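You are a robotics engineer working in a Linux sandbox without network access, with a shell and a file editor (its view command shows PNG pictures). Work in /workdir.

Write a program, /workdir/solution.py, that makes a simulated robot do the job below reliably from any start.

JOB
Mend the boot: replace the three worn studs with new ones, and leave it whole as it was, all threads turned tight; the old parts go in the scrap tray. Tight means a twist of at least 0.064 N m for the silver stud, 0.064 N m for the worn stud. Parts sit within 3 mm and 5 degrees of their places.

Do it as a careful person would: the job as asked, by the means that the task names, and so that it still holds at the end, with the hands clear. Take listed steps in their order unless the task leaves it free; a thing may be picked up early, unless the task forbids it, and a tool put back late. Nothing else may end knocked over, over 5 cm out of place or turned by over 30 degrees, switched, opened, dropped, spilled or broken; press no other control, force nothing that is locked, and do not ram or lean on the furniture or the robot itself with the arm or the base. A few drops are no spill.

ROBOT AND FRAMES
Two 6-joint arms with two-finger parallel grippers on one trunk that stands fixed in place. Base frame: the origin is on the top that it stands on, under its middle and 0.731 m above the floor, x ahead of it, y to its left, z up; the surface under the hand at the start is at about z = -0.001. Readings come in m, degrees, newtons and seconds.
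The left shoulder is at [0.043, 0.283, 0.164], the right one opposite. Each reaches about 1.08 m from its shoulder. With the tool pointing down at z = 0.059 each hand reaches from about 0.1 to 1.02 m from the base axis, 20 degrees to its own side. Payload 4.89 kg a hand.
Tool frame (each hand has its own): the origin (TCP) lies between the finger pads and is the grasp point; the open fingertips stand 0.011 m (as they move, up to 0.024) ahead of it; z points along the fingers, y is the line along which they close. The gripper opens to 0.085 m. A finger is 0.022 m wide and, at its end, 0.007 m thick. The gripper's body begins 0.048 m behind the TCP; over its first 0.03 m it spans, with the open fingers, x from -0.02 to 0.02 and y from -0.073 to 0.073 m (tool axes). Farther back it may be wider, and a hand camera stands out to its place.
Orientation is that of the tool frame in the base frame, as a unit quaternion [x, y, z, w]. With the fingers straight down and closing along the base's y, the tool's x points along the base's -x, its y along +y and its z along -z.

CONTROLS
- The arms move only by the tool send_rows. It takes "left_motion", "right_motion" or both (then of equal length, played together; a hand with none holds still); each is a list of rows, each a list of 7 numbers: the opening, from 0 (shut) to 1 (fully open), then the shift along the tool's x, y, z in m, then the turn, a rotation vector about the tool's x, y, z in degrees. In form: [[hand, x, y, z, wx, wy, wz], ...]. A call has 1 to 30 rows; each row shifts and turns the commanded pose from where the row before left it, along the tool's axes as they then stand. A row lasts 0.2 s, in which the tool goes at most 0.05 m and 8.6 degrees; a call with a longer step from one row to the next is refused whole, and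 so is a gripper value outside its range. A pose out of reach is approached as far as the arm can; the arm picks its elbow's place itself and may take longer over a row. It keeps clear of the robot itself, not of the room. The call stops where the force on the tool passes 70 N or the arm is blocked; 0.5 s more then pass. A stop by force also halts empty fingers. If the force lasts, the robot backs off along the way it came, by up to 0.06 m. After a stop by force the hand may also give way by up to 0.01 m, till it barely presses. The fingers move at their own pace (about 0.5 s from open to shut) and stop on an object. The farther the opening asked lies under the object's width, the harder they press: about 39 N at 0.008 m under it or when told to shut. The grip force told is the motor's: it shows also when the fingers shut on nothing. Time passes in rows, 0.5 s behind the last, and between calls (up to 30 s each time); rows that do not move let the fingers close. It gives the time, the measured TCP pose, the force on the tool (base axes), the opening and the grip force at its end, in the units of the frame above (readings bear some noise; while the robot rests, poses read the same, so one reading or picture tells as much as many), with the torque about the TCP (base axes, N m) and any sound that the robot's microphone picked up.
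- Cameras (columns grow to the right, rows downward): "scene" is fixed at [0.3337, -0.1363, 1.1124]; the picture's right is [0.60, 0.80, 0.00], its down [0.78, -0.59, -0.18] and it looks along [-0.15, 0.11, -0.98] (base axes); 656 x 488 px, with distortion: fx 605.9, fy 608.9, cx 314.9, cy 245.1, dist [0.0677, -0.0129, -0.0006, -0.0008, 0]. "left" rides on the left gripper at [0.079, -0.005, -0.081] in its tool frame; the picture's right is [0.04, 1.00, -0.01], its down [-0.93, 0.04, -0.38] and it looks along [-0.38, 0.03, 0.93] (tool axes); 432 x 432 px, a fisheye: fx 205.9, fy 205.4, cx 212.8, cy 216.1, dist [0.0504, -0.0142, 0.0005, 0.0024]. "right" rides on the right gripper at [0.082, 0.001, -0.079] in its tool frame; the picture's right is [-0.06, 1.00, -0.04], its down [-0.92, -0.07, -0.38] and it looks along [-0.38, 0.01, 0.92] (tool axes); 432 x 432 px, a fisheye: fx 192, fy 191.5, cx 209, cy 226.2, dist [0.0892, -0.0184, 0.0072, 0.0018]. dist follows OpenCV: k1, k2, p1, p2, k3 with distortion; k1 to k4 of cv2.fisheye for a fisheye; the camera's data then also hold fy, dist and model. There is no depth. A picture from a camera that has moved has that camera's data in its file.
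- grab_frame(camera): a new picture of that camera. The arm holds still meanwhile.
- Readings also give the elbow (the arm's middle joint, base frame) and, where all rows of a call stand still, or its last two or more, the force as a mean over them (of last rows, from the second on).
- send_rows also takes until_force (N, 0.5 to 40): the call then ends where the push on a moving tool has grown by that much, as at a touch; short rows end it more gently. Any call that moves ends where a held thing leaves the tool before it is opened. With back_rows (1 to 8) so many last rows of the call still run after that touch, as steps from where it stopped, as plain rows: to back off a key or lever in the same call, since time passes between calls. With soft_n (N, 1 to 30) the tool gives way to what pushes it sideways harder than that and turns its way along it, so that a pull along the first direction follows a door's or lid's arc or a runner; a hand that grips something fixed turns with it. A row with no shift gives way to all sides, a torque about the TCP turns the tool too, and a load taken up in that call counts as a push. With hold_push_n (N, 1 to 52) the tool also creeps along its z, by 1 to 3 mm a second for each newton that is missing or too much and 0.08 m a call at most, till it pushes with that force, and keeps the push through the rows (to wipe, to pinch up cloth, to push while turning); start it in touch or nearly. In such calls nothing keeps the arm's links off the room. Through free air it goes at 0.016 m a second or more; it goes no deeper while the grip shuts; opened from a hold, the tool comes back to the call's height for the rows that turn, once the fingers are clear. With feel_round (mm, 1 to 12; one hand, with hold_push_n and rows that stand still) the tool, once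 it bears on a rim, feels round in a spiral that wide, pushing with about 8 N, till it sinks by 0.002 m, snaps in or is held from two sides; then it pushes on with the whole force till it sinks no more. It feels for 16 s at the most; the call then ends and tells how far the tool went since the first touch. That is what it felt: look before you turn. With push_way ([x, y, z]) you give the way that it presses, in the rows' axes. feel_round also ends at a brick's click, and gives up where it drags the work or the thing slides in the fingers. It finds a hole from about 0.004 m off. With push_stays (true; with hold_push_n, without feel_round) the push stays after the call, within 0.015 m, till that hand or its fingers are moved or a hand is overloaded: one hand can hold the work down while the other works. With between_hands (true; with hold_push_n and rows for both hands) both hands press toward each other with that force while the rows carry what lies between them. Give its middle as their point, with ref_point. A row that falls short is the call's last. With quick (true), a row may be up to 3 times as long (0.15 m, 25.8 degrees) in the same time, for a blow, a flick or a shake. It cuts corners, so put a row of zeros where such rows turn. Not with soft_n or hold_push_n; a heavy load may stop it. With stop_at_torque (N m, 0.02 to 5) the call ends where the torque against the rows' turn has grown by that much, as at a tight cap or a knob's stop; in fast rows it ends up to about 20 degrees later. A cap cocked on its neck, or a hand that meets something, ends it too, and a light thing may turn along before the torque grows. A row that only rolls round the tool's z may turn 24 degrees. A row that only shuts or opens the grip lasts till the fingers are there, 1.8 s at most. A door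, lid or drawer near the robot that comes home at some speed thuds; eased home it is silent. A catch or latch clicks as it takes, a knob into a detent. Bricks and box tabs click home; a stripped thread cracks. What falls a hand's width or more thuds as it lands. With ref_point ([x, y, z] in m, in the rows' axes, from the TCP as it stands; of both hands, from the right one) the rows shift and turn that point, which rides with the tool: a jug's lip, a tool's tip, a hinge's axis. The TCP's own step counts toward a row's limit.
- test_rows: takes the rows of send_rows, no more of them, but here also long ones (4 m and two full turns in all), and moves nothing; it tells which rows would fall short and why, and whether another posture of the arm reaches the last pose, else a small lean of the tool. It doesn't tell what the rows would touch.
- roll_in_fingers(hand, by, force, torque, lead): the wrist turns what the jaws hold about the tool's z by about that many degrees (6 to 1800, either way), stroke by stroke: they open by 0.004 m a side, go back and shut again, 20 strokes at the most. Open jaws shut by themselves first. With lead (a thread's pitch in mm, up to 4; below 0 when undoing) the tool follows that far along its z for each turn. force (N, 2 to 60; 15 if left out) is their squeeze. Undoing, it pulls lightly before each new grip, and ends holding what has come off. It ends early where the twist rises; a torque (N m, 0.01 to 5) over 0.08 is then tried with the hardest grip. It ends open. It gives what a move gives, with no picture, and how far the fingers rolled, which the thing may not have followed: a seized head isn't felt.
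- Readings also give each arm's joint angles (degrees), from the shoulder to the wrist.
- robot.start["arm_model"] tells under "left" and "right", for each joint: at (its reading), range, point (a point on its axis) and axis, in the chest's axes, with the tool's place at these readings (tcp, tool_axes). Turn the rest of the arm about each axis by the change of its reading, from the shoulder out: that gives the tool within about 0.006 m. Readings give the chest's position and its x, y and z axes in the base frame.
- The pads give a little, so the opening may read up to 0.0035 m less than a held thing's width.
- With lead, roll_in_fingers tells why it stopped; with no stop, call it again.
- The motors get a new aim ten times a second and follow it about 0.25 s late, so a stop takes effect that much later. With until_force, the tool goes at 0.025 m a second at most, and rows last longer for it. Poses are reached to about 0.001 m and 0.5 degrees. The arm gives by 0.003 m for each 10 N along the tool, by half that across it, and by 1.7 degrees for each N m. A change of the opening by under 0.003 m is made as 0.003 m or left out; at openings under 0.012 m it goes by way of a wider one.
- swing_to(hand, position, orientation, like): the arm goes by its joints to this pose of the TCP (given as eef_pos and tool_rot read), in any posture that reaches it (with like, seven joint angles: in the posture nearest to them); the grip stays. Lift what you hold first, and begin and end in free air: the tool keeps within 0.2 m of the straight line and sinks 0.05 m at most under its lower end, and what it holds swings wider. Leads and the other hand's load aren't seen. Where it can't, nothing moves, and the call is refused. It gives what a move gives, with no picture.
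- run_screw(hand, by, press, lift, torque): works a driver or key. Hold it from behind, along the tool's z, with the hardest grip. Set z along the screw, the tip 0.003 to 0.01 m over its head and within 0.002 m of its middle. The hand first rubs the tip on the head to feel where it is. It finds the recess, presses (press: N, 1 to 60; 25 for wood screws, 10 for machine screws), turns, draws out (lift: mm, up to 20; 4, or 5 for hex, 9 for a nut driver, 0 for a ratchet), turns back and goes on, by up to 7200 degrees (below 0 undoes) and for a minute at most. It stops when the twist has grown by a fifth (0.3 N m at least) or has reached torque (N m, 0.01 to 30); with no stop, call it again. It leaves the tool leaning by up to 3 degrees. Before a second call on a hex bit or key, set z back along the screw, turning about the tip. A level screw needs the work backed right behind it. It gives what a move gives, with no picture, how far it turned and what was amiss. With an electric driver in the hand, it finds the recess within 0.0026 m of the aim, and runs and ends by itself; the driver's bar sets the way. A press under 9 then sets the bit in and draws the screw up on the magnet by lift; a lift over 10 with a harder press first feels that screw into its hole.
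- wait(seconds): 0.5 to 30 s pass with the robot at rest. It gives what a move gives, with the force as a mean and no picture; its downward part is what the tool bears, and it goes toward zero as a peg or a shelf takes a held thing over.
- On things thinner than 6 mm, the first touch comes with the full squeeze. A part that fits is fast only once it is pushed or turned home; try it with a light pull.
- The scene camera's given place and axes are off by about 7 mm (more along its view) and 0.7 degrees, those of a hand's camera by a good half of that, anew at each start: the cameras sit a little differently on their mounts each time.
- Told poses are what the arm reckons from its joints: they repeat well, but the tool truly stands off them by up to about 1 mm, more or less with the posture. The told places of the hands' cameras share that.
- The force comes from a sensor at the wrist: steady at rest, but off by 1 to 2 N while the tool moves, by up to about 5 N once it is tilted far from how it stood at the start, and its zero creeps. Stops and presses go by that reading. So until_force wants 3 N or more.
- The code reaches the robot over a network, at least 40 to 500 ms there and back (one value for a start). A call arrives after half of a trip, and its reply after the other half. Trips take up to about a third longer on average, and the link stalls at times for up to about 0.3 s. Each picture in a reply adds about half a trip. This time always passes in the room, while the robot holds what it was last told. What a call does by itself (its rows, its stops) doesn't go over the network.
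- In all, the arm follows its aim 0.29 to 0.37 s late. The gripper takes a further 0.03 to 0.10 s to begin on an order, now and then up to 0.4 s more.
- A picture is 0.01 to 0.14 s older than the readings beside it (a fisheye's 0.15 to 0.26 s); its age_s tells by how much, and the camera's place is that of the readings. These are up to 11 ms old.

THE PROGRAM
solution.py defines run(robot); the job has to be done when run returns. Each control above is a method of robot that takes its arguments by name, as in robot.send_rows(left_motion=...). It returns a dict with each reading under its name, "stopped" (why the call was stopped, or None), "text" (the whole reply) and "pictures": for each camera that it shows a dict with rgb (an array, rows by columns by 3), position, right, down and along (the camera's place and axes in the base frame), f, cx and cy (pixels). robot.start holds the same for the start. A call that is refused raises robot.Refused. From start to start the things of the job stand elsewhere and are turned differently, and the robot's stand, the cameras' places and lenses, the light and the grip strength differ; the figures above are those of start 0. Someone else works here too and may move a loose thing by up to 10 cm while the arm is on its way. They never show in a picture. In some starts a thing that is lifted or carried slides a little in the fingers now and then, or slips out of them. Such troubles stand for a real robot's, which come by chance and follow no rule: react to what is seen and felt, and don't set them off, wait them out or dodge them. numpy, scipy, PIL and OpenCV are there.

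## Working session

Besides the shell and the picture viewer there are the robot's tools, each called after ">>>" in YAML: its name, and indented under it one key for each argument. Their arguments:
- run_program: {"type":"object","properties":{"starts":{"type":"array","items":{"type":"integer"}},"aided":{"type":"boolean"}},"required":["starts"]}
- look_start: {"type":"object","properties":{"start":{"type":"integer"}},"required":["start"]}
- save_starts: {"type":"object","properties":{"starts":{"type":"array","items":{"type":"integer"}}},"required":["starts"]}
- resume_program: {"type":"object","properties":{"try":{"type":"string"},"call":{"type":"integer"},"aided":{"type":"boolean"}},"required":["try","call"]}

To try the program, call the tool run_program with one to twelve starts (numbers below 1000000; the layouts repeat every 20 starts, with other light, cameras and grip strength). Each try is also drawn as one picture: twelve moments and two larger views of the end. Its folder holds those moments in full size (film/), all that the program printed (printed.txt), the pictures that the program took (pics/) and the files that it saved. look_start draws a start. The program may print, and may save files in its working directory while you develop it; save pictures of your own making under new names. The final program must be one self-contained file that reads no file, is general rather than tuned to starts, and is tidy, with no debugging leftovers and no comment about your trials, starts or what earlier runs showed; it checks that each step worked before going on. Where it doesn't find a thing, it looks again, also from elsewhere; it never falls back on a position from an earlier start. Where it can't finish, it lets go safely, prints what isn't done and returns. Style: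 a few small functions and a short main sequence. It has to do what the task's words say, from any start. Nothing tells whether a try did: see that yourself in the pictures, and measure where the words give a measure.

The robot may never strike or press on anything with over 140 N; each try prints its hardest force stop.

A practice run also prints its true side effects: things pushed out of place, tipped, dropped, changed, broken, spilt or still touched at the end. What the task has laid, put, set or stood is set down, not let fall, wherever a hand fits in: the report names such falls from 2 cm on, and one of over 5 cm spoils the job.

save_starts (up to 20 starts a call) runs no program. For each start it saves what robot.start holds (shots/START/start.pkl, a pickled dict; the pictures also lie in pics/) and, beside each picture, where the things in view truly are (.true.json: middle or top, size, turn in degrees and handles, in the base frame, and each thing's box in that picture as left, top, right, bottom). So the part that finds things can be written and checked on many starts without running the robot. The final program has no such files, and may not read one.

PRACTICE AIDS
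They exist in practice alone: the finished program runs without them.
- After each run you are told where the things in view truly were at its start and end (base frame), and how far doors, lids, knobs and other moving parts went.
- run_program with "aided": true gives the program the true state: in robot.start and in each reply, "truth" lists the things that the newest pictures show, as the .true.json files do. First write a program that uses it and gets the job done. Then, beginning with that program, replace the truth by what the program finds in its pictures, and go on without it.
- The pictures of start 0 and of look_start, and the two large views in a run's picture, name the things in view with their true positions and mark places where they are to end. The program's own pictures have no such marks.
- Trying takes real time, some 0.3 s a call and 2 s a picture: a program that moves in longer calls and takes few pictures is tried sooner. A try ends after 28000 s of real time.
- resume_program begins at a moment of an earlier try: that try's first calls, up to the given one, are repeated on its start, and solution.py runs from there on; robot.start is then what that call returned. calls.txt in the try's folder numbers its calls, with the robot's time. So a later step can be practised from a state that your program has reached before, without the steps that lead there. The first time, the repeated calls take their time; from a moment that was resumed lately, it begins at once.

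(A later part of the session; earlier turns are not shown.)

>>> run_program:
  starts: [1,4,5,7,8,11,15,16,17,19]
  aided: true

```text
start 1: the program ran to its end; ended at 1340 s after 759 calls; force stops 0; side effects: none; picture: runs/027_start1/film.png
truly, at the start (base frame, m): silver stud middle [0.133, -0.222, -0.001], turned 175.0 degrees; silver stud middle [0.284, 0.101, 0.145], turned -91.0 degrees; silver stud middle [0.232, -0.024, 0.145], turned -91.0 degrees; silver stud middle [0.213, -0.246, 0.016], turned 114.0 degrees; silver stud middle [0.176, -0.339, -0.001], turned -174.0 degrees; silver stud middle [0.28, -0.085, 0.145], turned -91.0 degrees; worn stud middle [0.243, 0.102, 0.145], turned -91.0 degrees; worn stud middle [0.29, -0.025, 0.145], turned -91.0 degrees; worn stud middle [0.234, -0.084, 0.145], turned -91.0 degrees; scrap tray top [0.321, -0.255, -0.004], turned -88.0 degrees; rugby boot middle [0.261, 0.003, 0.065], turned -91.0 degrees
truly, at the end (base frame, m): silver stud middle [0.235, -0.085, 0.145], turned 18.0 degrees; silver stud middle [0.286, 0.1, 0.145], turned -91.0 degrees; silver stud middle [0.234, -0.025, 0.145], turned -91.0 degrees; silver stud middle [0.245, 0.101, 0.145], turned 101.0 degrees; silver stud middle [0.292, -0.026, 0.145], turned -88.0 degrees; silver stud middle [0.281, -0.086, 0.145], turned -91.0 degrees; worn stud middle [0.319, -0.236, 0.008], turned 120.0 degrees; worn stud middle [0.322, -0.275, 0.008], turned 120.0 degrees; worn stud middle [0.318, -0.216, 0.008], turned 120.0 degrees; scrap tray top [0.321, -0.255, -0.004], turned -88.0 degrees; rugby boot middle [0.263, 0.003, 0.065], turned -91.0 degrees; scrap tray middle [0.321, -0.255, 0.003], turned -88.0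 degrees; stud block middle [0.213, -0.247, 0.001], turned -103.0 degrees

start 4: the program ran to its end; ended at 1803 s after 1058 calls; force stops 0; side effects: none; picture: runs/027_start4/film.png
truly, at the start (base frame, m): silver stud middle [0.165, -0.347, 0.002], turned -100.0 degrees; silver stud middle [0.312, 0.076, 0.147], turned -94.0 degrees; silver stud middle [0.254, -0.047, 0.147], turned -94.0 degrees; silver stud middle [0.271, -0.275, 0.018], turned -6.0 degrees; silver stud middle [0.192, -0.195, 0.002], turned 56.0 degrees; silver stud middle [0.299, -0.11, 0.147], turned -94.0 degrees; worn stud middle [0.271, 0.079, 0.147], turned -94.0 degrees; worn stud middle [0.312, -0.05, 0.147], turned -94.0 degrees; worn stud middle [0.253, -0.107, 0.147], turned -94.0 degrees; scrap tray top [0.398, -0.283, -0.002], turned -93.0 degrees; rugby boot middle [0.285, -0.02, 0.067], turned -94.0 degrees
truly, at the end (base frame, m): silver stud middle [0.312, -0.05, 0.147], turned 29.0 degrees; silver stud middle [0.313, 0.076, 0.147], turned -94.0 degrees; silver stud middle [0.254, -0.046, 0.147], turned -94.0 degrees; silver stud middle [0.272, 0.079, 0.147], turned -20.0 degrees; silver stud middle [0.253, -0.106, 0.147], turned -160.0 degrees; silver stud middle [0.299, -0.11, 0.147], turned -94.0 degrees; worn stud middle [0.4, -0.265, 0.01], turned 135.0 degrees; worn stud middle [0.397, -0.304, 0.01], turned 120.0 degrees; worn stud middle [0.4, -0.244, 0.01], turned 119.0 degrees; scrap tray top [0.399, -0.283, -0.002], turned -94.0 degrees; rugby boot middle [0.285, -0.02, 0.067], turned -94.0 degrees; stud block middle [0.271, -0.274, 0.003], turned -74.0 degrees

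start 5: the program ran to its end; ended at 1499 s after 735 calls; force stops 0; side effects: none; picture: runs/027_start5/film.png
truly, at the start (base frame, m): silver stud middle [0.18, -0.328, 0.002], turned -105.0 degrees; silver stud middle [0.297, 0.167, 0.148], turned -95.0 degrees; silver stud middle [0.237, 0.046, 0.148], turned -95.0 degrees; silver stud middle [0.223, -0.176, 0.018], turned 60.0 degrees; silver stud middle [0.164, -0.291, 0.002], turned -49.0 degrees; silver stud middle [0.281, -0.018, 0.148], turned -95.0 degrees; worn stud middle [0.257, 0.171, 0.148], turned -95.0 degrees; worn stud middle [0.295, 0.041, 0.148], turned -95.0 degrees; worn stud middle [0.235, -0.014, 0.148], turned -95.0 degrees; scrap tray top [0.34, -0.178, -0.002], turned -89.0 degrees; rugby boot middle [0.269, 0.072, 0.068], turned -95.0 degrees; scrap tray middle [0.34, -0.178, 0.005], turned -89.0 degrees
truly, at the end (base frame, m): silver stud middle [0.236, -0.015, 0.148], turned 20.0 degrees; silver stud middle [0.238, 0.045, 0.148], turned -95.0 degrees; silver stud middle [0.296, 0.04, 0.148], turned 31.0 degrees; silver stud middle [0.282, -0.019, 0.148], turned -95.0 degrees; worn stud middle [0.338, -0.16, 0.01], turned 150.0 degrees; worn stud middle [0.339, -0.199, 0.01], turned 120.0 degrees; worn stud middle [0.338, -0.139, 0.01], turned 120.0 degrees; scrap tray top [0.34, -0.178, -0.002], turned -89.0 degrees; rugby boot middle [0.269, 0.071, 0.068], turned -95.0 degrees; scrap tray middle [0.34, -0.178, 0.005], turned -89.0 degrees; stud block middle [0.222, -0.176, 0.003], turned -98.0 degrees

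start 7: the program ran to its end; ended at 1558 s after 1060 calls; force stops 0; side effects: none; picture: runs/027_start7/film.png
truly, at the start (base frame, m): silver stud middle [0.157, 0.053, 0.0], turned -57.0 degrees; silver stud middle [0.29, 0.188, 0.146], turned -91.0 degrees; silver stud middle [0.237, 0.064, 0.146], turned -91.0 degrees; silver stud middle [0.229, -0.172, 0.017], turned -28.0 degrees; silver stud middle [0.154, -0.283, 0.0], turned -160.0 degrees; silver stud middle [0.285, 0.003, 0.146], turned -91.0 degrees; worn stud middle [0.249, 0.189, 0.146], turned -91.0 degrees; worn stud middle [0.295, 0.062, 0.146], turned -91.0 degrees; worn stud middle [0.239, 0.004, 0.146], turned -91.0 degrees; scrap tray top [0.354, -0.152, -0.003], turned -69.0 degrees; scrap tray middle [0.354, -0.152, 0.004], turned -69.0 degrees; rugby boot middle [0.267, 0.091, 0.066], turned -91.0 degrees; stud block middle [0.229, -0.172, 0.002], turned -77.0 degrees
truly, at the end (base frame, m): silver stud middle [0.295, 0.062, 0.146], turned 100.0 degrees; silver stud middle [0.29, 0.188, 0.146], turned -92.0 degrees; silver stud middle [0.237, 0.064, 0.146], turned -92.0 degrees; silver stud middle [0.249, 0.189, 0.146], turned 50.0 degrees; silver stud middle [0.159, -0.271, 0.0], turned -180.0 degrees; silver stud middle [0.285, 0.002, 0.146], turned -92.0 degrees; worn stud middle [0.347, -0.135, 0.009], turned 150.0 degrees; worn stud middle [0.361, -0.171, 0.009], turned 150.0 degrees; worn stud middle [0.239, 0.004, 0.146], turned -92.0 degrees; scrap tray top [0.354, -0.152, -0.003], turned -69.0 degrees; rugby boot middle [0.267, 0.091, 0.066], turned -92.0 degrees; scrap tray middle [0.354, -0.152, 0.004], turned -69.0 degrees; stud block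 middle [0.229, -0.173, 0.002], turned -77.0 degrees

start 8: the program ran to its end; ended at 2319 s after 1353 calls; force stops 0; side effects: none; picture: runs/027_start8/film.png
truly, at the start (base frame, m): silver stud middle [0.127, -0.061, 0.005], turned 106.0 degrees; silver stud middle [0.257, 0.145, 0.151], turned -88.0 degrees; silver stud middle [0.211, 0.017, 0.151], turned -88.0 degrees; silver stud middle [0.202, -0.2, 0.022], turned -109.0 degrees; silver stud middle [0.184, -0.296, 0.005], turned 34.0 degrees; silver stud middle [0.262, -0.041, 0.151], turned -88.0 degrees; worn stud middle [0.216, 0.144, 0.151], turned -88.0 degrees; worn stud middle [0.269, 0.019, 0.151], turned -88.0 degrees; worn stud middle [0.216, -0.042, 0.151], turned -88.0 degrees; scrap tray top [0.313, -0.222, 0.002], turned -83.0 degrees; rugby boot middle [0.239, 0.046, 0.071], turned -88.0 degrees; scrap tray middle [0.313, -0.222, 0.009], turned -83.0 degrees
truly, at the end (base frame, m): silver stud middle [0.269, 0.018, 0.151], turned 30.0 degrees; silver stud middle [0.257, 0.144, 0.151], turned -88.0 degrees; silver stud middle [0.211, 0.017, 0.151], turned -88.0 degrees; silver stud middle [0.216, 0.143, 0.151], turned -78.0 degrees; silver stud middle [0.216, -0.043, 0.151], turned 20.0 degrees; silver stud middle [0.262, -0.042, 0.151], turned -88.0 degrees; worn stud middle [0.309, -0.204, 0.014], turned 120.0 degrees; worn stud middle [0.313, -0.243, 0.014], turned 119.0 degrees; worn stud middle [0.307, -0.185, 0.014], turned 120.0 degrees; scrap tray top [0.313, -0.223, 0.002], turned -83.0 degrees; rugby boot middle [0.24, 0.046, 0.071], turned -88.0 degrees; scrap tray middle [0.313, -0.223, 0.009], turned -83.0 degrees; stud block middle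 [0.202, -0.2, 0.007], turned -94.0 degrees

start 11: the program ran to its end; ended at 1369 s after 774 calls; force stops 0; side effects: none; picture: runs/027_start11/film.png
truly, at the start (base frame, m): silver stud middle [0.181, -0.111, 0.001], turned 33.0 degrees; silver stud middle [0.299, 0.175, 0.147], turned -99.0 degrees; silver stud middle [0.23, 0.059, 0.147], turned -99.0 degrees; silver stud middle [0.217, -0.151, 0.017], turned -38.0 degrees; silver stud middle [0.136, -0.231, 0.001], turned -40.0 degrees; silver stud middle [0.269, -0.008, 0.147], turned -99.0 degrees; worn stud middle [0.259, 0.182, 0.147], turned -99.0 degrees; worn stud middle [0.287, 0.05, 0.147], turned -99.0 degrees; worn stud middle [0.223, -0.001, 0.147], turned -99.0 degrees; scrap tray top [0.312, -0.221, -0.003], turned -94.0 degrees; scrap tray middle [0.312, -0.221, 0.004], turned -94.0 degrees; rugby boot middle [0.263, 0.082, 0.067], turned -99.0 degrees
truly, at the end (base frame, m): silver stud middle [0.223, -0.001, 0.147], turned 20.0 degrees; silver stud middle [0.3, 0.175, 0.147], turned -99.0 degrees; silver stud middle [0.23, 0.059, 0.147], turned -100.0 degrees; silver stud middle [0.259, 0.182, 0.147], turned -10.0 degrees; worn stud middle [0.313, -0.202, 0.009], turned 120.0 degrees; worn stud middle [0.31, -0.241, 0.009], turned 120.0 degrees; worn stud middle [0.311, -0.222, 0.009], turned 120.0 degrees; scrap tray top [0.312, -0.222, -0.003], turned -94.0 degrees; rugby boot middle [0.263, 0.082, 0.067], turned -99.0 degrees; stud block middle [0.217, -0.152, 0.002], turned -100.0 degrees; scrap tray middle [0.312, -0.222, 0.004], turned -94.0 degrees

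start 15: the program ran to its end; ended at 1302 s after 703 calls; force stops 0; side effects: none; picture: runs/027_start15/film.png
truly, at the start (base frame, m): silver stud middle [0.043, -0.253, 0.007], turned 82.0 degrees; silver stud middle [0.255, 0.166, 0.152], turned -101.0 degrees; silver stud middle [0.184, 0.051, 0.152], turned -101.0 degrees; silver stud middle [0.164, -0.194, 0.023], turned -166.0 degrees; silver stud middle [0.088, -0.238, 0.007], turned -145.0 degrees; silver stud middle [0.221, -0.017, 0.152], turned -101.0 degrees; worn stud middle [0.215, 0.174, 0.152], turned -101.0 degrees; worn stud middle [0.241, 0.041, 0.152], turned -101.0 degrees; worn stud middle [0.176, -0.008, 0.152], turned -101.0 degrees; scrap tray top [0.296, -0.199, 0.003], turned -90.0 degrees; rugby boot middle [0.217, 0.074, 0.073], turned -101.0 degrees
truly, at the end (base frame, m): silver stud middle [0.176, -0.009, 0.152], turned -100.0 degrees; silver stud middle [0.255, 0.166, 0.152], turned -100.0 degrees; silver stud middle [0.184, 0.051, 0.152], turned -100.0 degrees; silver stud middle [0.214, 0.173, 0.152], turned -81.0 degrees; silver stud middle [0.241, 0.04, 0.152], turned 31.0 degrees; silver stud middle [0.222, -0.017, 0.152], turned -100.0 degrees; worn stud middle [0.296, -0.181, 0.015], turned 120.0 degrees; worn stud middle [0.296, -0.22, 0.015], turned 120.0 degrees; worn stud middle [0.296, -0.16, 0.015], turned 120.0 degrees; scrap tray top [0.296, -0.2, 0.003], turned -90.0 degrees; rugby boot middle [0.217, 0.073, 0.073], turned -100.0 degrees; scrap tray middle [0.296, -0.2, 0.01], turned -90.0 degrees; stud block middle [0.164, -0.193, 0.008], turned -107.0 degrees

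start 16: the program ran to its end; ended at 914 s after 740 calls; force stops 1, the hardest at 142 N; side effects: none; picture: runs/027_start16/film.png
truly, at the start (base frame, m): silver stud middle [0.401, -0.128, 0.004], turned -113.0 degrees; silver stud middle [0.321, 0.016, 0.15], turned -94.0 degrees; silver stud middle [0.263, -0.106, 0.15], turned -94.0 degrees; silver stud middle [0.252, -0.354, 0.021], turned 27.0 degrees; silver stud middle [0.174, -0.117, 0.004], turned 180.0 degrees; silver stud middle [0.308, -0.169, 0.15], turned -94.0 degrees; worn stud middle [0.28, 0.019, 0.15], turned -94.0 degrees; worn stud middle [0.321, -0.11, 0.15], turned -94.0 degrees; worn stud middle [0.262, -0.166, 0.15], turned -94.0 degrees; scrap tray top [0.386, -0.299, 0.001], turned -97.0 degrees; rugby boot middle [0.294, -0.08, 0.07], turned -94.0 degrees
truly, at the end (base frame, m): silver stud middle [0.401, -0.128, 0.004], turned -113.0 degrees; silver stud middle [0.321, 0.016, 0.15], turned -94.0 degrees; silver stud middle [0.263, -0.106, 0.15], turned -94.0 degrees; silver stud middle [0.17, -0.275, 0.005], turned 23.0 degrees; silver stud middle [0.174, -0.117, 0.004], turned 180.0 degrees; silver stud middle [0.308, -0.169, 0.15], turned -94.0 degrees; worn stud middle [0.28, 0.019, 0.15], turned -94.0 degrees; worn stud middle [0.321, -0.11, 0.15], turned -94.0 degrees; worn stud middle [0.262, -0.166, 0.15], turned -94.0 degrees; scrap tray top [0.386, -0.299, 0.001], turned -97.0 degrees; rugby boot middle [0.294, -0.08, 0.07], turned -94.0 degrees

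start 17: the program ran to its end; ended at 1169 s after 567 calls; force stops 0; side effects: none; picture: runs/027_start17/film.png
truly, at the start (base frame, m): silver stud middle [0.184, -0.322, 0.002], turned 47.0 degrees; silver stud middle [0.345, 0.078, 0.148], turned -98.0 degrees; silver stud middle [0.279, -0.04, 0.148], turned -98.0 degrees; silver stud middle [0.271, -0.273, 0.019], turned -134.0 degrees; silver stud middle [0.183, -0.091, 0.002], turned -121.0 degrees; silver stud middle [0.32, -0.106, 0.148], turned -98.0 degrees; worn stud middle [0.305, 0.084, 0.148], turned -98.0 degrees; worn stud middle [0.337, -0.048, 0.148], turned -98.0 degrees; worn stud middle [0.274, -0.1, 0.148], turned -98.0 degrees; scrap tray top [0.374, -0.291, -0.001], turned -71.0 degrees; rugby boot middle [0.312, -0.016, 0.068], turned -98.0 degrees
truly, at the end (base frame, m): silver stud middle [0.337, -0.048, 0.148], turned 29.0 degrees; silver stud middle [0.279, -0.04, 0.148], turned -98.0 degrees; silver stud middle [0.274, -0.1, 0.148], turned 81.0 degrees; silver stud middle [0.32, -0.106, 0.148], turned -98.0 degrees; worn stud middle [0.366, -0.274, 0.011], turned 120.0 degrees; worn stud middle [0.379, -0.312, 0.011], turned 120.0 degrees; worn stud middle [0.398, -0.306, 0.011], turned 60.0 degrees; scrap tray top [0.375, -0.292, -0.001], turned -71.0 degrees; rugby boot middle [0.312, -0.016, 0.068], turned -98.0 degrees; stud block middle [0.271, -0.274, 0.004], turned -80.0 degrees

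start 19: the program ran to its end; ended at 1374 s after 820 calls; force stops 0; side effects: none; picture: runs/027_start19/film.png
truly, at the start (base frame, m): silver stud middle [0.247, -0.3, 0.004], turned -16.0 degrees; silver stud middle [0.291, 0.173, 0.149], turned -87.0 degrees; silver stud middle [0.248, 0.044, 0.149], turned -87.0 degrees; silver stud middle [0.268, -0.191, 0.02], turned -34.0 degrees; silver stud middle [0.144, -0.201, 0.004], turned 144.0 degrees; silver stud middle [0.301, -0.013, 0.149], turned -87.0 degrees; worn stud middle [0.25, 0.17, 0.149], turned -87.0 degrees; worn stud middle [0.306, 0.047, 0.149], turned -87.0 degrees; worn stud middle [0.255, -0.016, 0.149], turned -87.0 degrees; scrap tray top [0.369, -0.156, 0.0], turned -64.0 degrees; rugby boot middle [0.276, 0.074, 0.07], turned -87.0 degrees
truly, at the end (base frame, m): silver stud middle [0.306, 0.047, 0.149], turned 40.0 degrees; silver stud middle [0.291, 0.172, 0.149], turned -87.0 degrees; silver stud middle [0.248, 0.044, 0.149], turned -87.0 degrees; silver stud middle [0.25, 0.17, 0.149], turned -11.0 degrees; silver stud middle [0.254, -0.016, 0.149], turned 30.0 degrees; silver stud middle [0.3, -0.014, 0.149], turned -87.0 degrees; worn stud middle [0.361, -0.139, 0.012], turned 150.0 degrees; worn stud middle [0.376, -0.175, 0.012], turned 149.0 degrees; worn stud middle [0.386, -0.194, 0.012], turned 149.0 degrees; scrap tray top [0.369, -0.156, 0.0], turned -64.0 degrees; rugby boot middle [0.276, 0.073, 0.07], turned -87.0 degrees; scrap tray middle [0.369, -0.156, 0.007], turned -64.0 degrees; stud block middle [0.268, -0.193, 0.005], turned -77.0 degrees
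```

```bash
cd /workdir; grep -n -B6 -A12 -m1 'Setback' runs/027_start16/log.txt | cut -c1-330; grep -c Setback runs/027*/log.txt; grep -h Setback runs/027*/log.txt | cut -c1-90 | sort | uniq -c
```

```text
94-  #141 t=180.5/151 l25  p=[0.2527, -0.3544, 0.0637] F=[0.38, -0.23, -0.26] Tz=0.0 w=0.0239 gf=0.0 j6=-58.5
95-  #142 t=183.6/154 l15 {'until_force': 3.5} p=[0.2528, -0.3542, 0.0386] F=[0.0, -0.3, 1.2] Tz=0.01 w=0.0239 gf=0.0 j6=-58.5 STOP
96-  pick 0.0 yaw -180 cost 1.0 touch -0.0001
97-  #143 t=185.3/155 l5  p=[0.2528, -0.3542, 0.0391] F=[0.03, -0.28, 0.92] Tz=-0.01 w=0.0152 gf=18.1 j6=-58.5
98-  width 0.0152
99-  #144 t=186.6/157 l3  p=[0.2528, -0.3541, 0.0635] F=[-0.1, 0.1, -0.3] Tz=0.0 w=0.0152 gf=18.2 j6=-58.5
100:Setback: a stud stood on end
101-  #145 t=187.9/158 l3  p=[0.2527, -0.3541, 0.0654] F=[0.12, -0.14, -0.18] Tz=-0.01 w=0.0152 gf=18.5 j6=-58.5
102-  pull 0.1 0.0019
103-  #146 t=189.2/159 l3  p=[0.2528, -0.3541, 0.0899] F=[0.3, 0.5, -0.5] Tz=-0.01 w=0.0152 gf=18.7 j6=-58.5
104-  #149 t=196.3/167 l30  p=[0.1614, -0.2716, 0.0474] F=[0.6, 0.5, 0.1] Tz=0.1 w=0.0152 gf=18.3 j6=19.1
105-  #150 t=199.4/171 l18 {'until_force': 3.5} p=[0.1614, -0.2721, 0.0238] F=[0.7, 0.6, 1.3] Tz=0.09 w=0.0152 gf=17.1 j6=19.1 STOP
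106-  #151 t=200.5/172 l1  p=[0.1614, -0.2721, 0.0238] F=[0.63, 0.55, 0.78] Tz=0.07 w=0.0244 gf=0.0 j6=19.1
107-  #152 t=201.4/173 l1  p=[0.1614, -0.2721, 0.0238] F=[0.66, 0.53, 0.71] Tz=0.08 w=0.0244 gf=0.1 j6=19.1
108-  #153 t=202.7/174 l3  p=[0.1613, -0.272, 0.0484] F=[0.6, 0.5, -0.4] Tz=0.08 w=0.0244 gf=0.1 j6=19.1
109-  #155 t=207.1/176 l18  p=[0.3594, 0.0511, 0.2992] F=[-0.2, -0.3, -0.1] Tz=-0.01 w=0.0244 gf=0.1 j6=34.7
110-  #157 t=209.3/178 l6  p=[0.3545, 0.0149, 0.3383] F=[0.11, 0.14, -0.09] Tz=-0.01 w=0.0244 gf=0.0 j6=38.6
111-  #159 picture survey/take_stock
112-  #161 t=214.2/183 l7  p=[0.3646, 0.0141, 0.2121] F=[0.04, -0.14, -0.14] Tz=0.01 w=0.0244 gf=0.0 j6=37.9
runs/027_start1/log.txt:3
runs/027_start11/log.txt:2
runs/027_start15/log.txt:1
runs/027_start16/log.txt:8
runs/027_start17/log.txt:0
runs/027_start19/log.txt:2
runs/027_start4/log.txt:3
runs/027_start5/log.txt:1
runs/027_start7/log.txt:8
runs/027_start8/log.txt:6
      6 Setback: a stud is no longer where it lay
      5 Setback: a stud stood on end
      1 Setback: stopped in row 10 (left hand): the force on the tool passed its limit at 142 N (t
      3 Setback: stopped in row 3 (left hand): the held thing left the tool; the commanded pose is
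     13 Setback: the fingers did not come down beside the stud
      1 Setback: the new stud was not seen in the block
      1 Setback: the stud did not find the hole in the block
      3 Setback: the stud was missed
      1 Setback: there is no free place on the table
```

View /workdir/runs/027_start16/film.png

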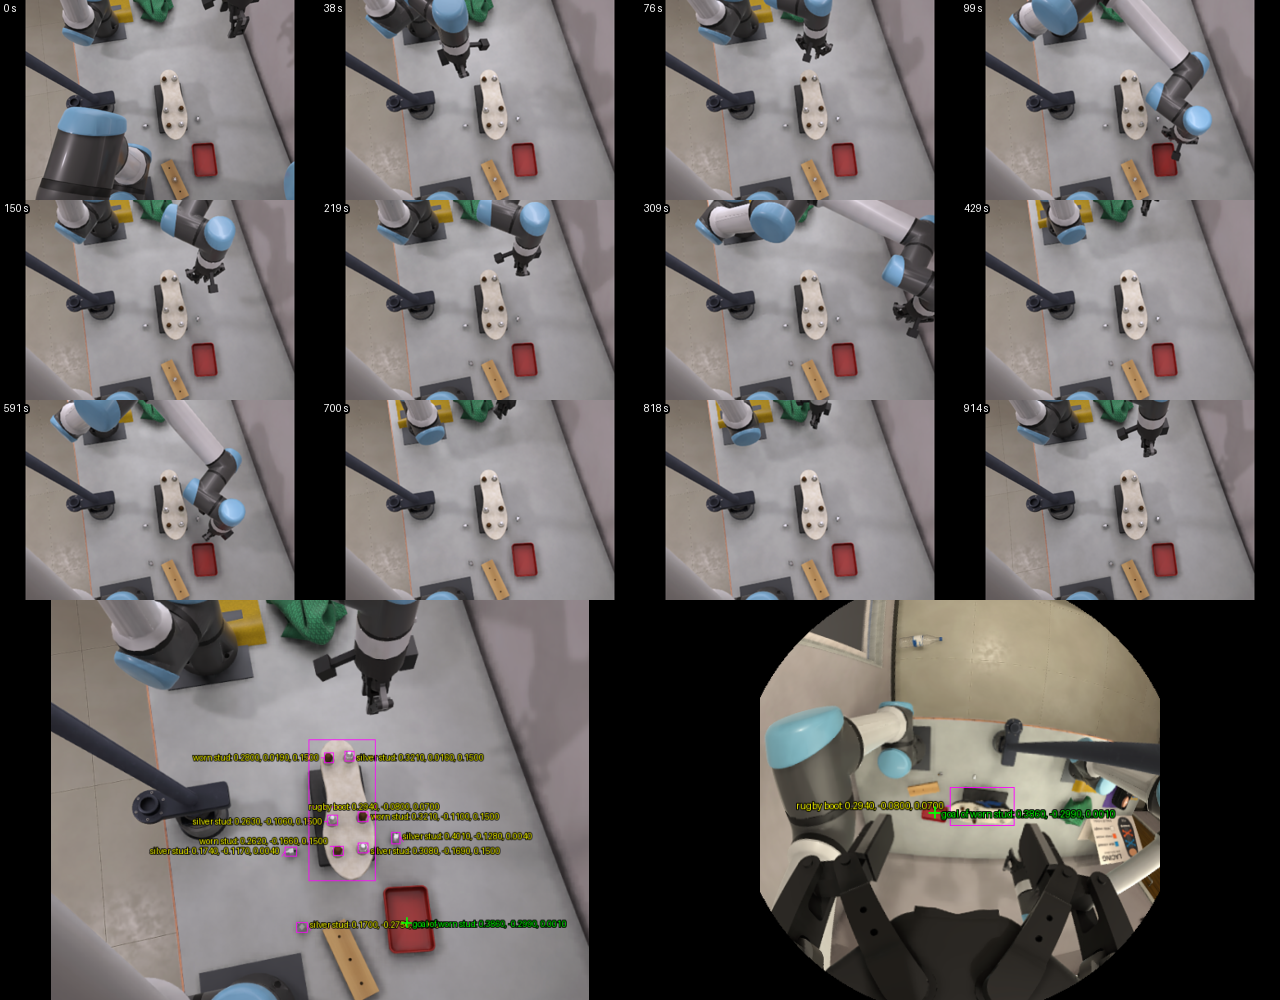

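```bash
cd /workdir && grep -n -B7 -A3 -m1 'passed its limit' runs/027_start16/log.txt | cut -c1-400; grep ' block \|examine \[\|Setback' runs/027_start16/log.txt | head -40 | cut -c1-100; grep -h ' block \[' runs/027*/log.txt | grep -o '(0\.[1-9][0-9]*, [-0-9.]*)' | sort -t, -k2 | head -12 | tr '\n' ' '
```

```text
525-  #725 picture examine/search/take_stock
526-  examine [0.3432 0.4136 0.0046] -136 0 0.36 0.09
527-  #727 t=896.9/728 l5  p=[0.4139, 0.3658, 0.0531] F=[-0.35, 0.19, -0.14] Tz=-0.03 w=0.0304 gf=0.1 j6=-43.2
528-  #729 picture examine/search/take_stock
529-  examine [0.3359 0.4115 0.0046] -101 21 0.36 0.06
530-  #731 t=901.8/732 l9  p=[0.3849, 0.3738, 0.2186] F=[-0.15, 0.53, -0.08] Tz=-0.03 w=0.0304 gf=0.1 j6=-16.1
531-  #733 picture search/take_stock
532:  #735 t=906.0/735 l11  p=[0.4013, 0.5521, 0.0711] F=[-1.4, -1.1, 1.7] Tz=0.05 w=0.0269 gf=0.0 j6=-42.6 STOP >> stopped in row 10 (left hand): the force on the tool passed its limit at 142 N (the readings are from after the stop); the commanded pose is now the m
533-Setback: stopped in row 10 (left hand): the force on the tool passed its limit at 142 N (the readings are from after the stop); the commanded pose is now the measured one
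534-  #736 t=906.9/736 l1  p=[0.4014, 0.5512, 0.0709] F=[-1.23, -2.39, 0.64] Tz=0.0 w=0.0297 gf=0.0 j6=-42.5
535-  #737 t=907.8/737 l1  p=[0.4014, 0.5512, 0.0709] F=[-1.23, -2.62, 0.44] Tz=0.03 w=0.0297 gf=0.0 j6=-42.5
  block [(0.0, 0.04), (np.float32(0.52), 0.11), (0.0, 0.12)]
  examine [ 0.1759 -0.121   0.0046] 178 0 0.53 0.03
  examine [ 0.371  -0.2353  0.0086] 5 0 0.36 0.03
  examine [-0.0331 -0.3376  0.0046] 112 0 0.32 0.37
  examine [-0.0345 -0.3297  0.0046] 100 21 0.29 0.25
  examine [ 0.4017 -0.1263  0.0046] -112 0 0.55 0.0
  examine [ 0.2509 -0.3532  0.0226] 57 90 0.53 0.09
  examine [ 0.2519 -0.3535  0.0226] 57 90 0.8 0.0
  examine [ 0.2519 -0.3534  0.0226] 55 90 0.73 0.01
Setback: a stud stood on end
  block [(0.0, 0.12), (0.0, 0.05), (0.0, 0.11)]
  examine [ 0.1762 -0.1168  0.0046] -179 0 0.6 0.03
  examine [ 0.402  -0.1263  0.0046] -112 0 0.6 0.0
  examine [ 0.3423 -0.1595  0.0176] -3 0 0.3 0.2
  examine [ 0.3399 -0.1593  0.0176] -7 0 0.28 0.01
  examine [ 0.3673 -0.2444  0.0086] -10 0 0.34 0.06
  examine [ 0.4286 -0.2522  0.0086] -97 0 0.32 0.05
  examine [ 0.1657 -0.2728  0.0046] -10 0 0.22 0.04
  examine [ 0.3463 -0.0206  0.0176] -76 21 0.27 0.07
  examine [ 0.2417 -0.1086  0.0176] 112 0 0.27 0.23
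  examine [ 0.3491 -0.332   0.0086] 41 0 0.24 0.01
  examine [0.3434 0.3818 0.0046] 115 0 0.46 0.06
  examine [0.3408 0.3872 0.0046] 10 0 0.33 0.04
Setback: a stud is no longer where it lay
  block [(0.0, 0.1), (0.0, 0.05), (0.0, 0.1)]
  examine [ 0.1767 -0.1168  0.0046] 178 0 0.57 0.0
  examine [ 0.4017 -0.1261  0.0046] -112 0 0.65 0.01
  examine [0.3906 0.4376 0.0046] 0 21 0.37 0.18
  examine [0.401  0.4466 0.0046] -65 0 0.37 0.11
  examine [0.3989 0.4495 0.0046] 18 0 0.41 0.02
  examine [0.3989 0.4497 0.0046] 15 0 0.44 0.02
Setback: the stud was missed
  block [(0.0, 0.12), (0.0, 0.05), (0.0, 0.09)]
  examine [ 0.1789 -0.1168  0.0046] -179 21 0.5 0.02
  examine [ 0.4017 -0.1258  0.0046] -114 0 0.56 0.0
  examine [0.392  0.4393 0.0046] -162 0 0.36 0.1
  examine [0.3998 0.4503 0.0046] 15 0 0.42 0.09
  examine [0.3923 0.4391 0.0046] -163 0 0.42 0.11
  examine [0.3998 0.45   0.0046] 13 0 0.4 0.09
  examine [0.4086 0.455  0.0046] 14 0 0.39 0.06
```

```bash
cd /workdir && for s in 1 4 5 7 8 11 15 19; do echo "== $s"; grep -v '  seat \|  twist\|torque grew\|  tray \|^STATE\|^cal\|boot err' runs/027_start$s/log.txt | grep -B3 -m6 'Setback' | grep -v '^--' | sed 's/t=[0-9.\/]* //; s/ Tz=.*j6=[-0-9.]*//' | cut -c1-110; done
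```

```text
== 1
  pick 0.0 yaw 45 cost 2.5 touch -0.0006
  #230 l6  p=[0.1769, -0.3389, 0.0162] F=[-0.32, 0.47, 1.47]
  width 0.0115
Setback: the stud was missed
  #361 l5  p=[0.1333, -0.2699, 0.0162] F=[-0.02, 0.48, 0.45]
  width 0.0176
  #362 l3  p=[0.1334, -0.2702, 0.0411] F=[-0.2, 0.5, -1.2]
Setback: there is no free place on the table
  #363 l3  p=[0.1332, -0.27, 0.0429] F=[-0.47, 0.06, -1.09]
  pull -0.4 0.0018
  #364 l3  p=[0.1332, -0.2695, 0.0677] F=[0.1, 0.3, -0.9] STOP >> stopped in row 3 (left hand): the held thing
Setback: stopped in row 3 (left hand): the held thing left the tool; the commanded pose is now the measured on
== 4
  #171 l5  p=[0.272, -0.2743, 0.0359] F=[0.04, 0.67, 2.41]
  width 0.0153
  #172 l3  p=[0.2721, -0.2745, 0.0599] F=[0.1, 0.2, -0.3]
Setback: a stud stood on end
  #661 l10 {'until_force': 3.5} p=[0.2756, -0.2349, 0.0339] F=[1.3, 1.4, 0.8] STOP
  hop 23 [-0.9  1.9  0.8]
  #662 l1  p=[0.2755, -0.2345, 0.0375] F=[1.1, 1.8, 0.0]
Setback: the stud did not find the hole in the block
  #845 l14  p=[0.3477, -0.236, 0.0805] F=[1.3, 1.1, -0.4]
  #847 picture take_new/fit_new
  new [-0.0009  0.0019  0.009 ] 0.01
Setback: the new stud was not seen in the block
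== 5
  #134 l5  p=[0.2226, -0.1764, 0.0365] F=[-0.19, -0.86, 0.58]
  width 0.0151
  #135 l3  p=[0.2225, -0.1762, 0.061] F=[0.0, -1.0, -0.7]
Setback: a stud stood on end
== 7
  #203 l5  p=[0.4268, 0.6921, 0.0573] F=[1.71, 0.82, -0.21]
  #205 picture examine/clear_away
  examine [0.3321 0.6892 0.0004] -107 0 0.39 0.06
Setback: a stud is no longer where it lay
  #705 l4  p=[0.1505, -0.2703, 0.0438] F=[0.06, 2.03, -1.36]
  #706 l15 {'until_force': 3.5} p=[0.1503, -0.2708, 0.0186] F=[0.4, 1.3, -0.4]
  pick 20.0 yaw -180 cost 0 touch None
Setback: the fingers did not come down beside the stud
  #762 l17  p=[0.15, -0.2709, 0.0482] F=[0.83, 1.37, -1.41]
  #763 l15 {'until_force': 3.5} p=[0.1499, -0.2713, 0.0199] F=[0.7, 1.9, -1.0]
  pick 20.0 yaw -180 cost 0 touch None
Setback: the fingers did not come down beside the stud
  #819 l17  p=[0.1502, -0.2704, 0.0494] F=[0.54, 1.31, -0.74]
  #820 l15 {'until_force': 3.5} p=[0.1499, -0.2703, 0.0198] F=[0.4, 1.1, -0.7]
  pick 20.0 yaw -180 cost 0 touch None
Setback: the fingers did not come down beside the stud
  #876 l16  p=[0.1664, -0.2712, 0.0494] F=[1.19, -1.47, -0.86]
  #877 l15 {'until_force': 3.5} p=[0.1665, -0.2708, 0.0192] F=[1.5, -0.7, -0.1]
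  pick 30.0 yaw -180 cost 1.75 touch None
Setback: the fingers did not come down beside the stud
  #935 l29  p=[0.1671, -0.2701, 0.0499] F=[1.63, -0.3, -0.66]
  #936 l15 {'until_force': 3.5} p=[0.1667, -0.2701, 0.0196] F=[1.7, -1.0, 0.1]
  pick 30.0 yaw 0 cost 1.75 touch None
Setback: the fingers did not come down beside the stud
== 8
  #225 l7  p=[0.1295, -0.1693, 0.0492] F=[0.91, -0.25, 1.6]
  #226 l15 {'until_force': 3.5} p=[0.1303, -0.1677, 0.0421] F=[0.8, -0.7, 0.8] STOP >> the left forearm leant 
  pick 20.0 yaw -180 cost 0 touch 0.0181
Setback: the fingers did not come down beside the stud
  #281 l7  p=[0.1288, -0.169, 0.0486] F=[1.02, -0.4, 1.33] >> hardest press of base, trunk or arm so far: 80 N
  #282 l15 {'until_force': 3.5} p=[0.129, -0.1673, 0.0427] F=[0.9, -0.5, 0.7] STOP >> the left forearm leant o
  pick 20.0 yaw -180 cost 0 touch 0.0187
Setback: the fingers did not come down beside the stud
  #451 l29  p=[0.1305, -0.1701, 0.0491] F=[1.0, 0.0, 1.22] >> hardest press of base, trunk or arm so far: 80 N
  #452 l15 {'until_force': 3.5} p=[0.1317, -0.1684, 0.0425] F=[1.0, -0.6, 0.8] STOP >> the left forearm leant 
  pick 20.0 yaw -180 cost 0 touch 0.0185
Setback: the fingers did not come down beside the stud
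  #628 l30  p=[0.1302, -0.1698, 0.0493] F=[0.8, -0.4, 1.9] >> hardest press of base, trunk or arm so far: 80 N
  #629 l15 {'until_force': 3.5} p=[0.1307, -0.1679, 0.0425] F=[1.1, -0.6, 0.5] STOP >> the left forearm leant 
  pick 20.0 yaw -180 cost 0 touch 0.0185
Setback: the fingers did not come down beside the stud
  #774 l7  p=[0.1286, -0.1689, 0.0493] F=[0.49, -0.21, 1.64] >> hardest press of base, trunk or arm so far: 80
  #775 l15 {'until_force': 3.5} p=[0.1295, -0.1673, 0.044] F=[0.9, -0.8, 0.8] STOP >> the left forearm leant o
  pick 20.0 yaw -180 cost 0 touch 0.02
Setback: the fingers did not come down beside the stud
  #830 l7  p=[0.1285, -0.1686, 0.0492] F=[0.68, 0.12, 1.49] >> hardest press of base, trunk or arm so far: 80 
  #831 l15 {'until_force': 3.5} p=[0.1284, -0.1676, 0.044] F=[0.4, -0.5, 0.0] STOP >> the left forearm leant o
  pick 20.0 yaw -180 cost 0 touch 0.02
Setback: the fingers did not come down beside the stud
== 11
  #172 l5  p=[0.2173, -0.1515, 0.0354] F=[0.2, 0.91, 0.71]
  width 0.0152
  #173 l3  p=[0.2169, -0.1517, 0.0603] F=[0.6, 0.9, -0.9]
Setback: a stud stood on end
  #284 l3  p=[0.2582, 0.1818, 0.1804] F=[0.51, 1.42, 0.84]
  pull 1.6 0.0035
  #285 l3  p=[0.2584, 0.1814, 0.2008] F=[0.2, 0.3, -0.6] STOP >> stopped in row 3 (left hand): the held thing 
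Setback: stopped in row 3 (left hand): the held thing left the tool; the commanded pose is now the measured on
== 15
  #189 l5  p=[0.4541, 0.593, 0.0509] F=[-0.05, 0.4, 0.58]
  #191 picture examine/clear_away
  examine [0.3949 0.6196 0.0069] -30 0 0.34 0.15
Setback: a stud is no longer where it lay
== 19
  #138 l5  p=[0.2693, -0.1908, 0.0386] F=[0.27, -0.11, 1.24]
  width 0.0153
  #139 l3  p=[0.2688, -0.1913, 0.0634] F=[0.3, -0.5, -0.3]
Setback: a stud stood on end
  #264 l3  p=[0.251, 0.17, 0.184] F=[-0.38, 0.01, 2.7] STOP >> stopped in row 3 (left hand): the held thing le
  pull 2.4 0.0035
  #265 l3  p=[0.2505, 0.17, 0.2039] F=[-0.5, -0.3, 0.2] STOP >> stopped in row 3 (left hand): the held thing l
Setback: stopped in row 3 (left hand): the held thing left the tool; the commanded pose is now the measured on
```

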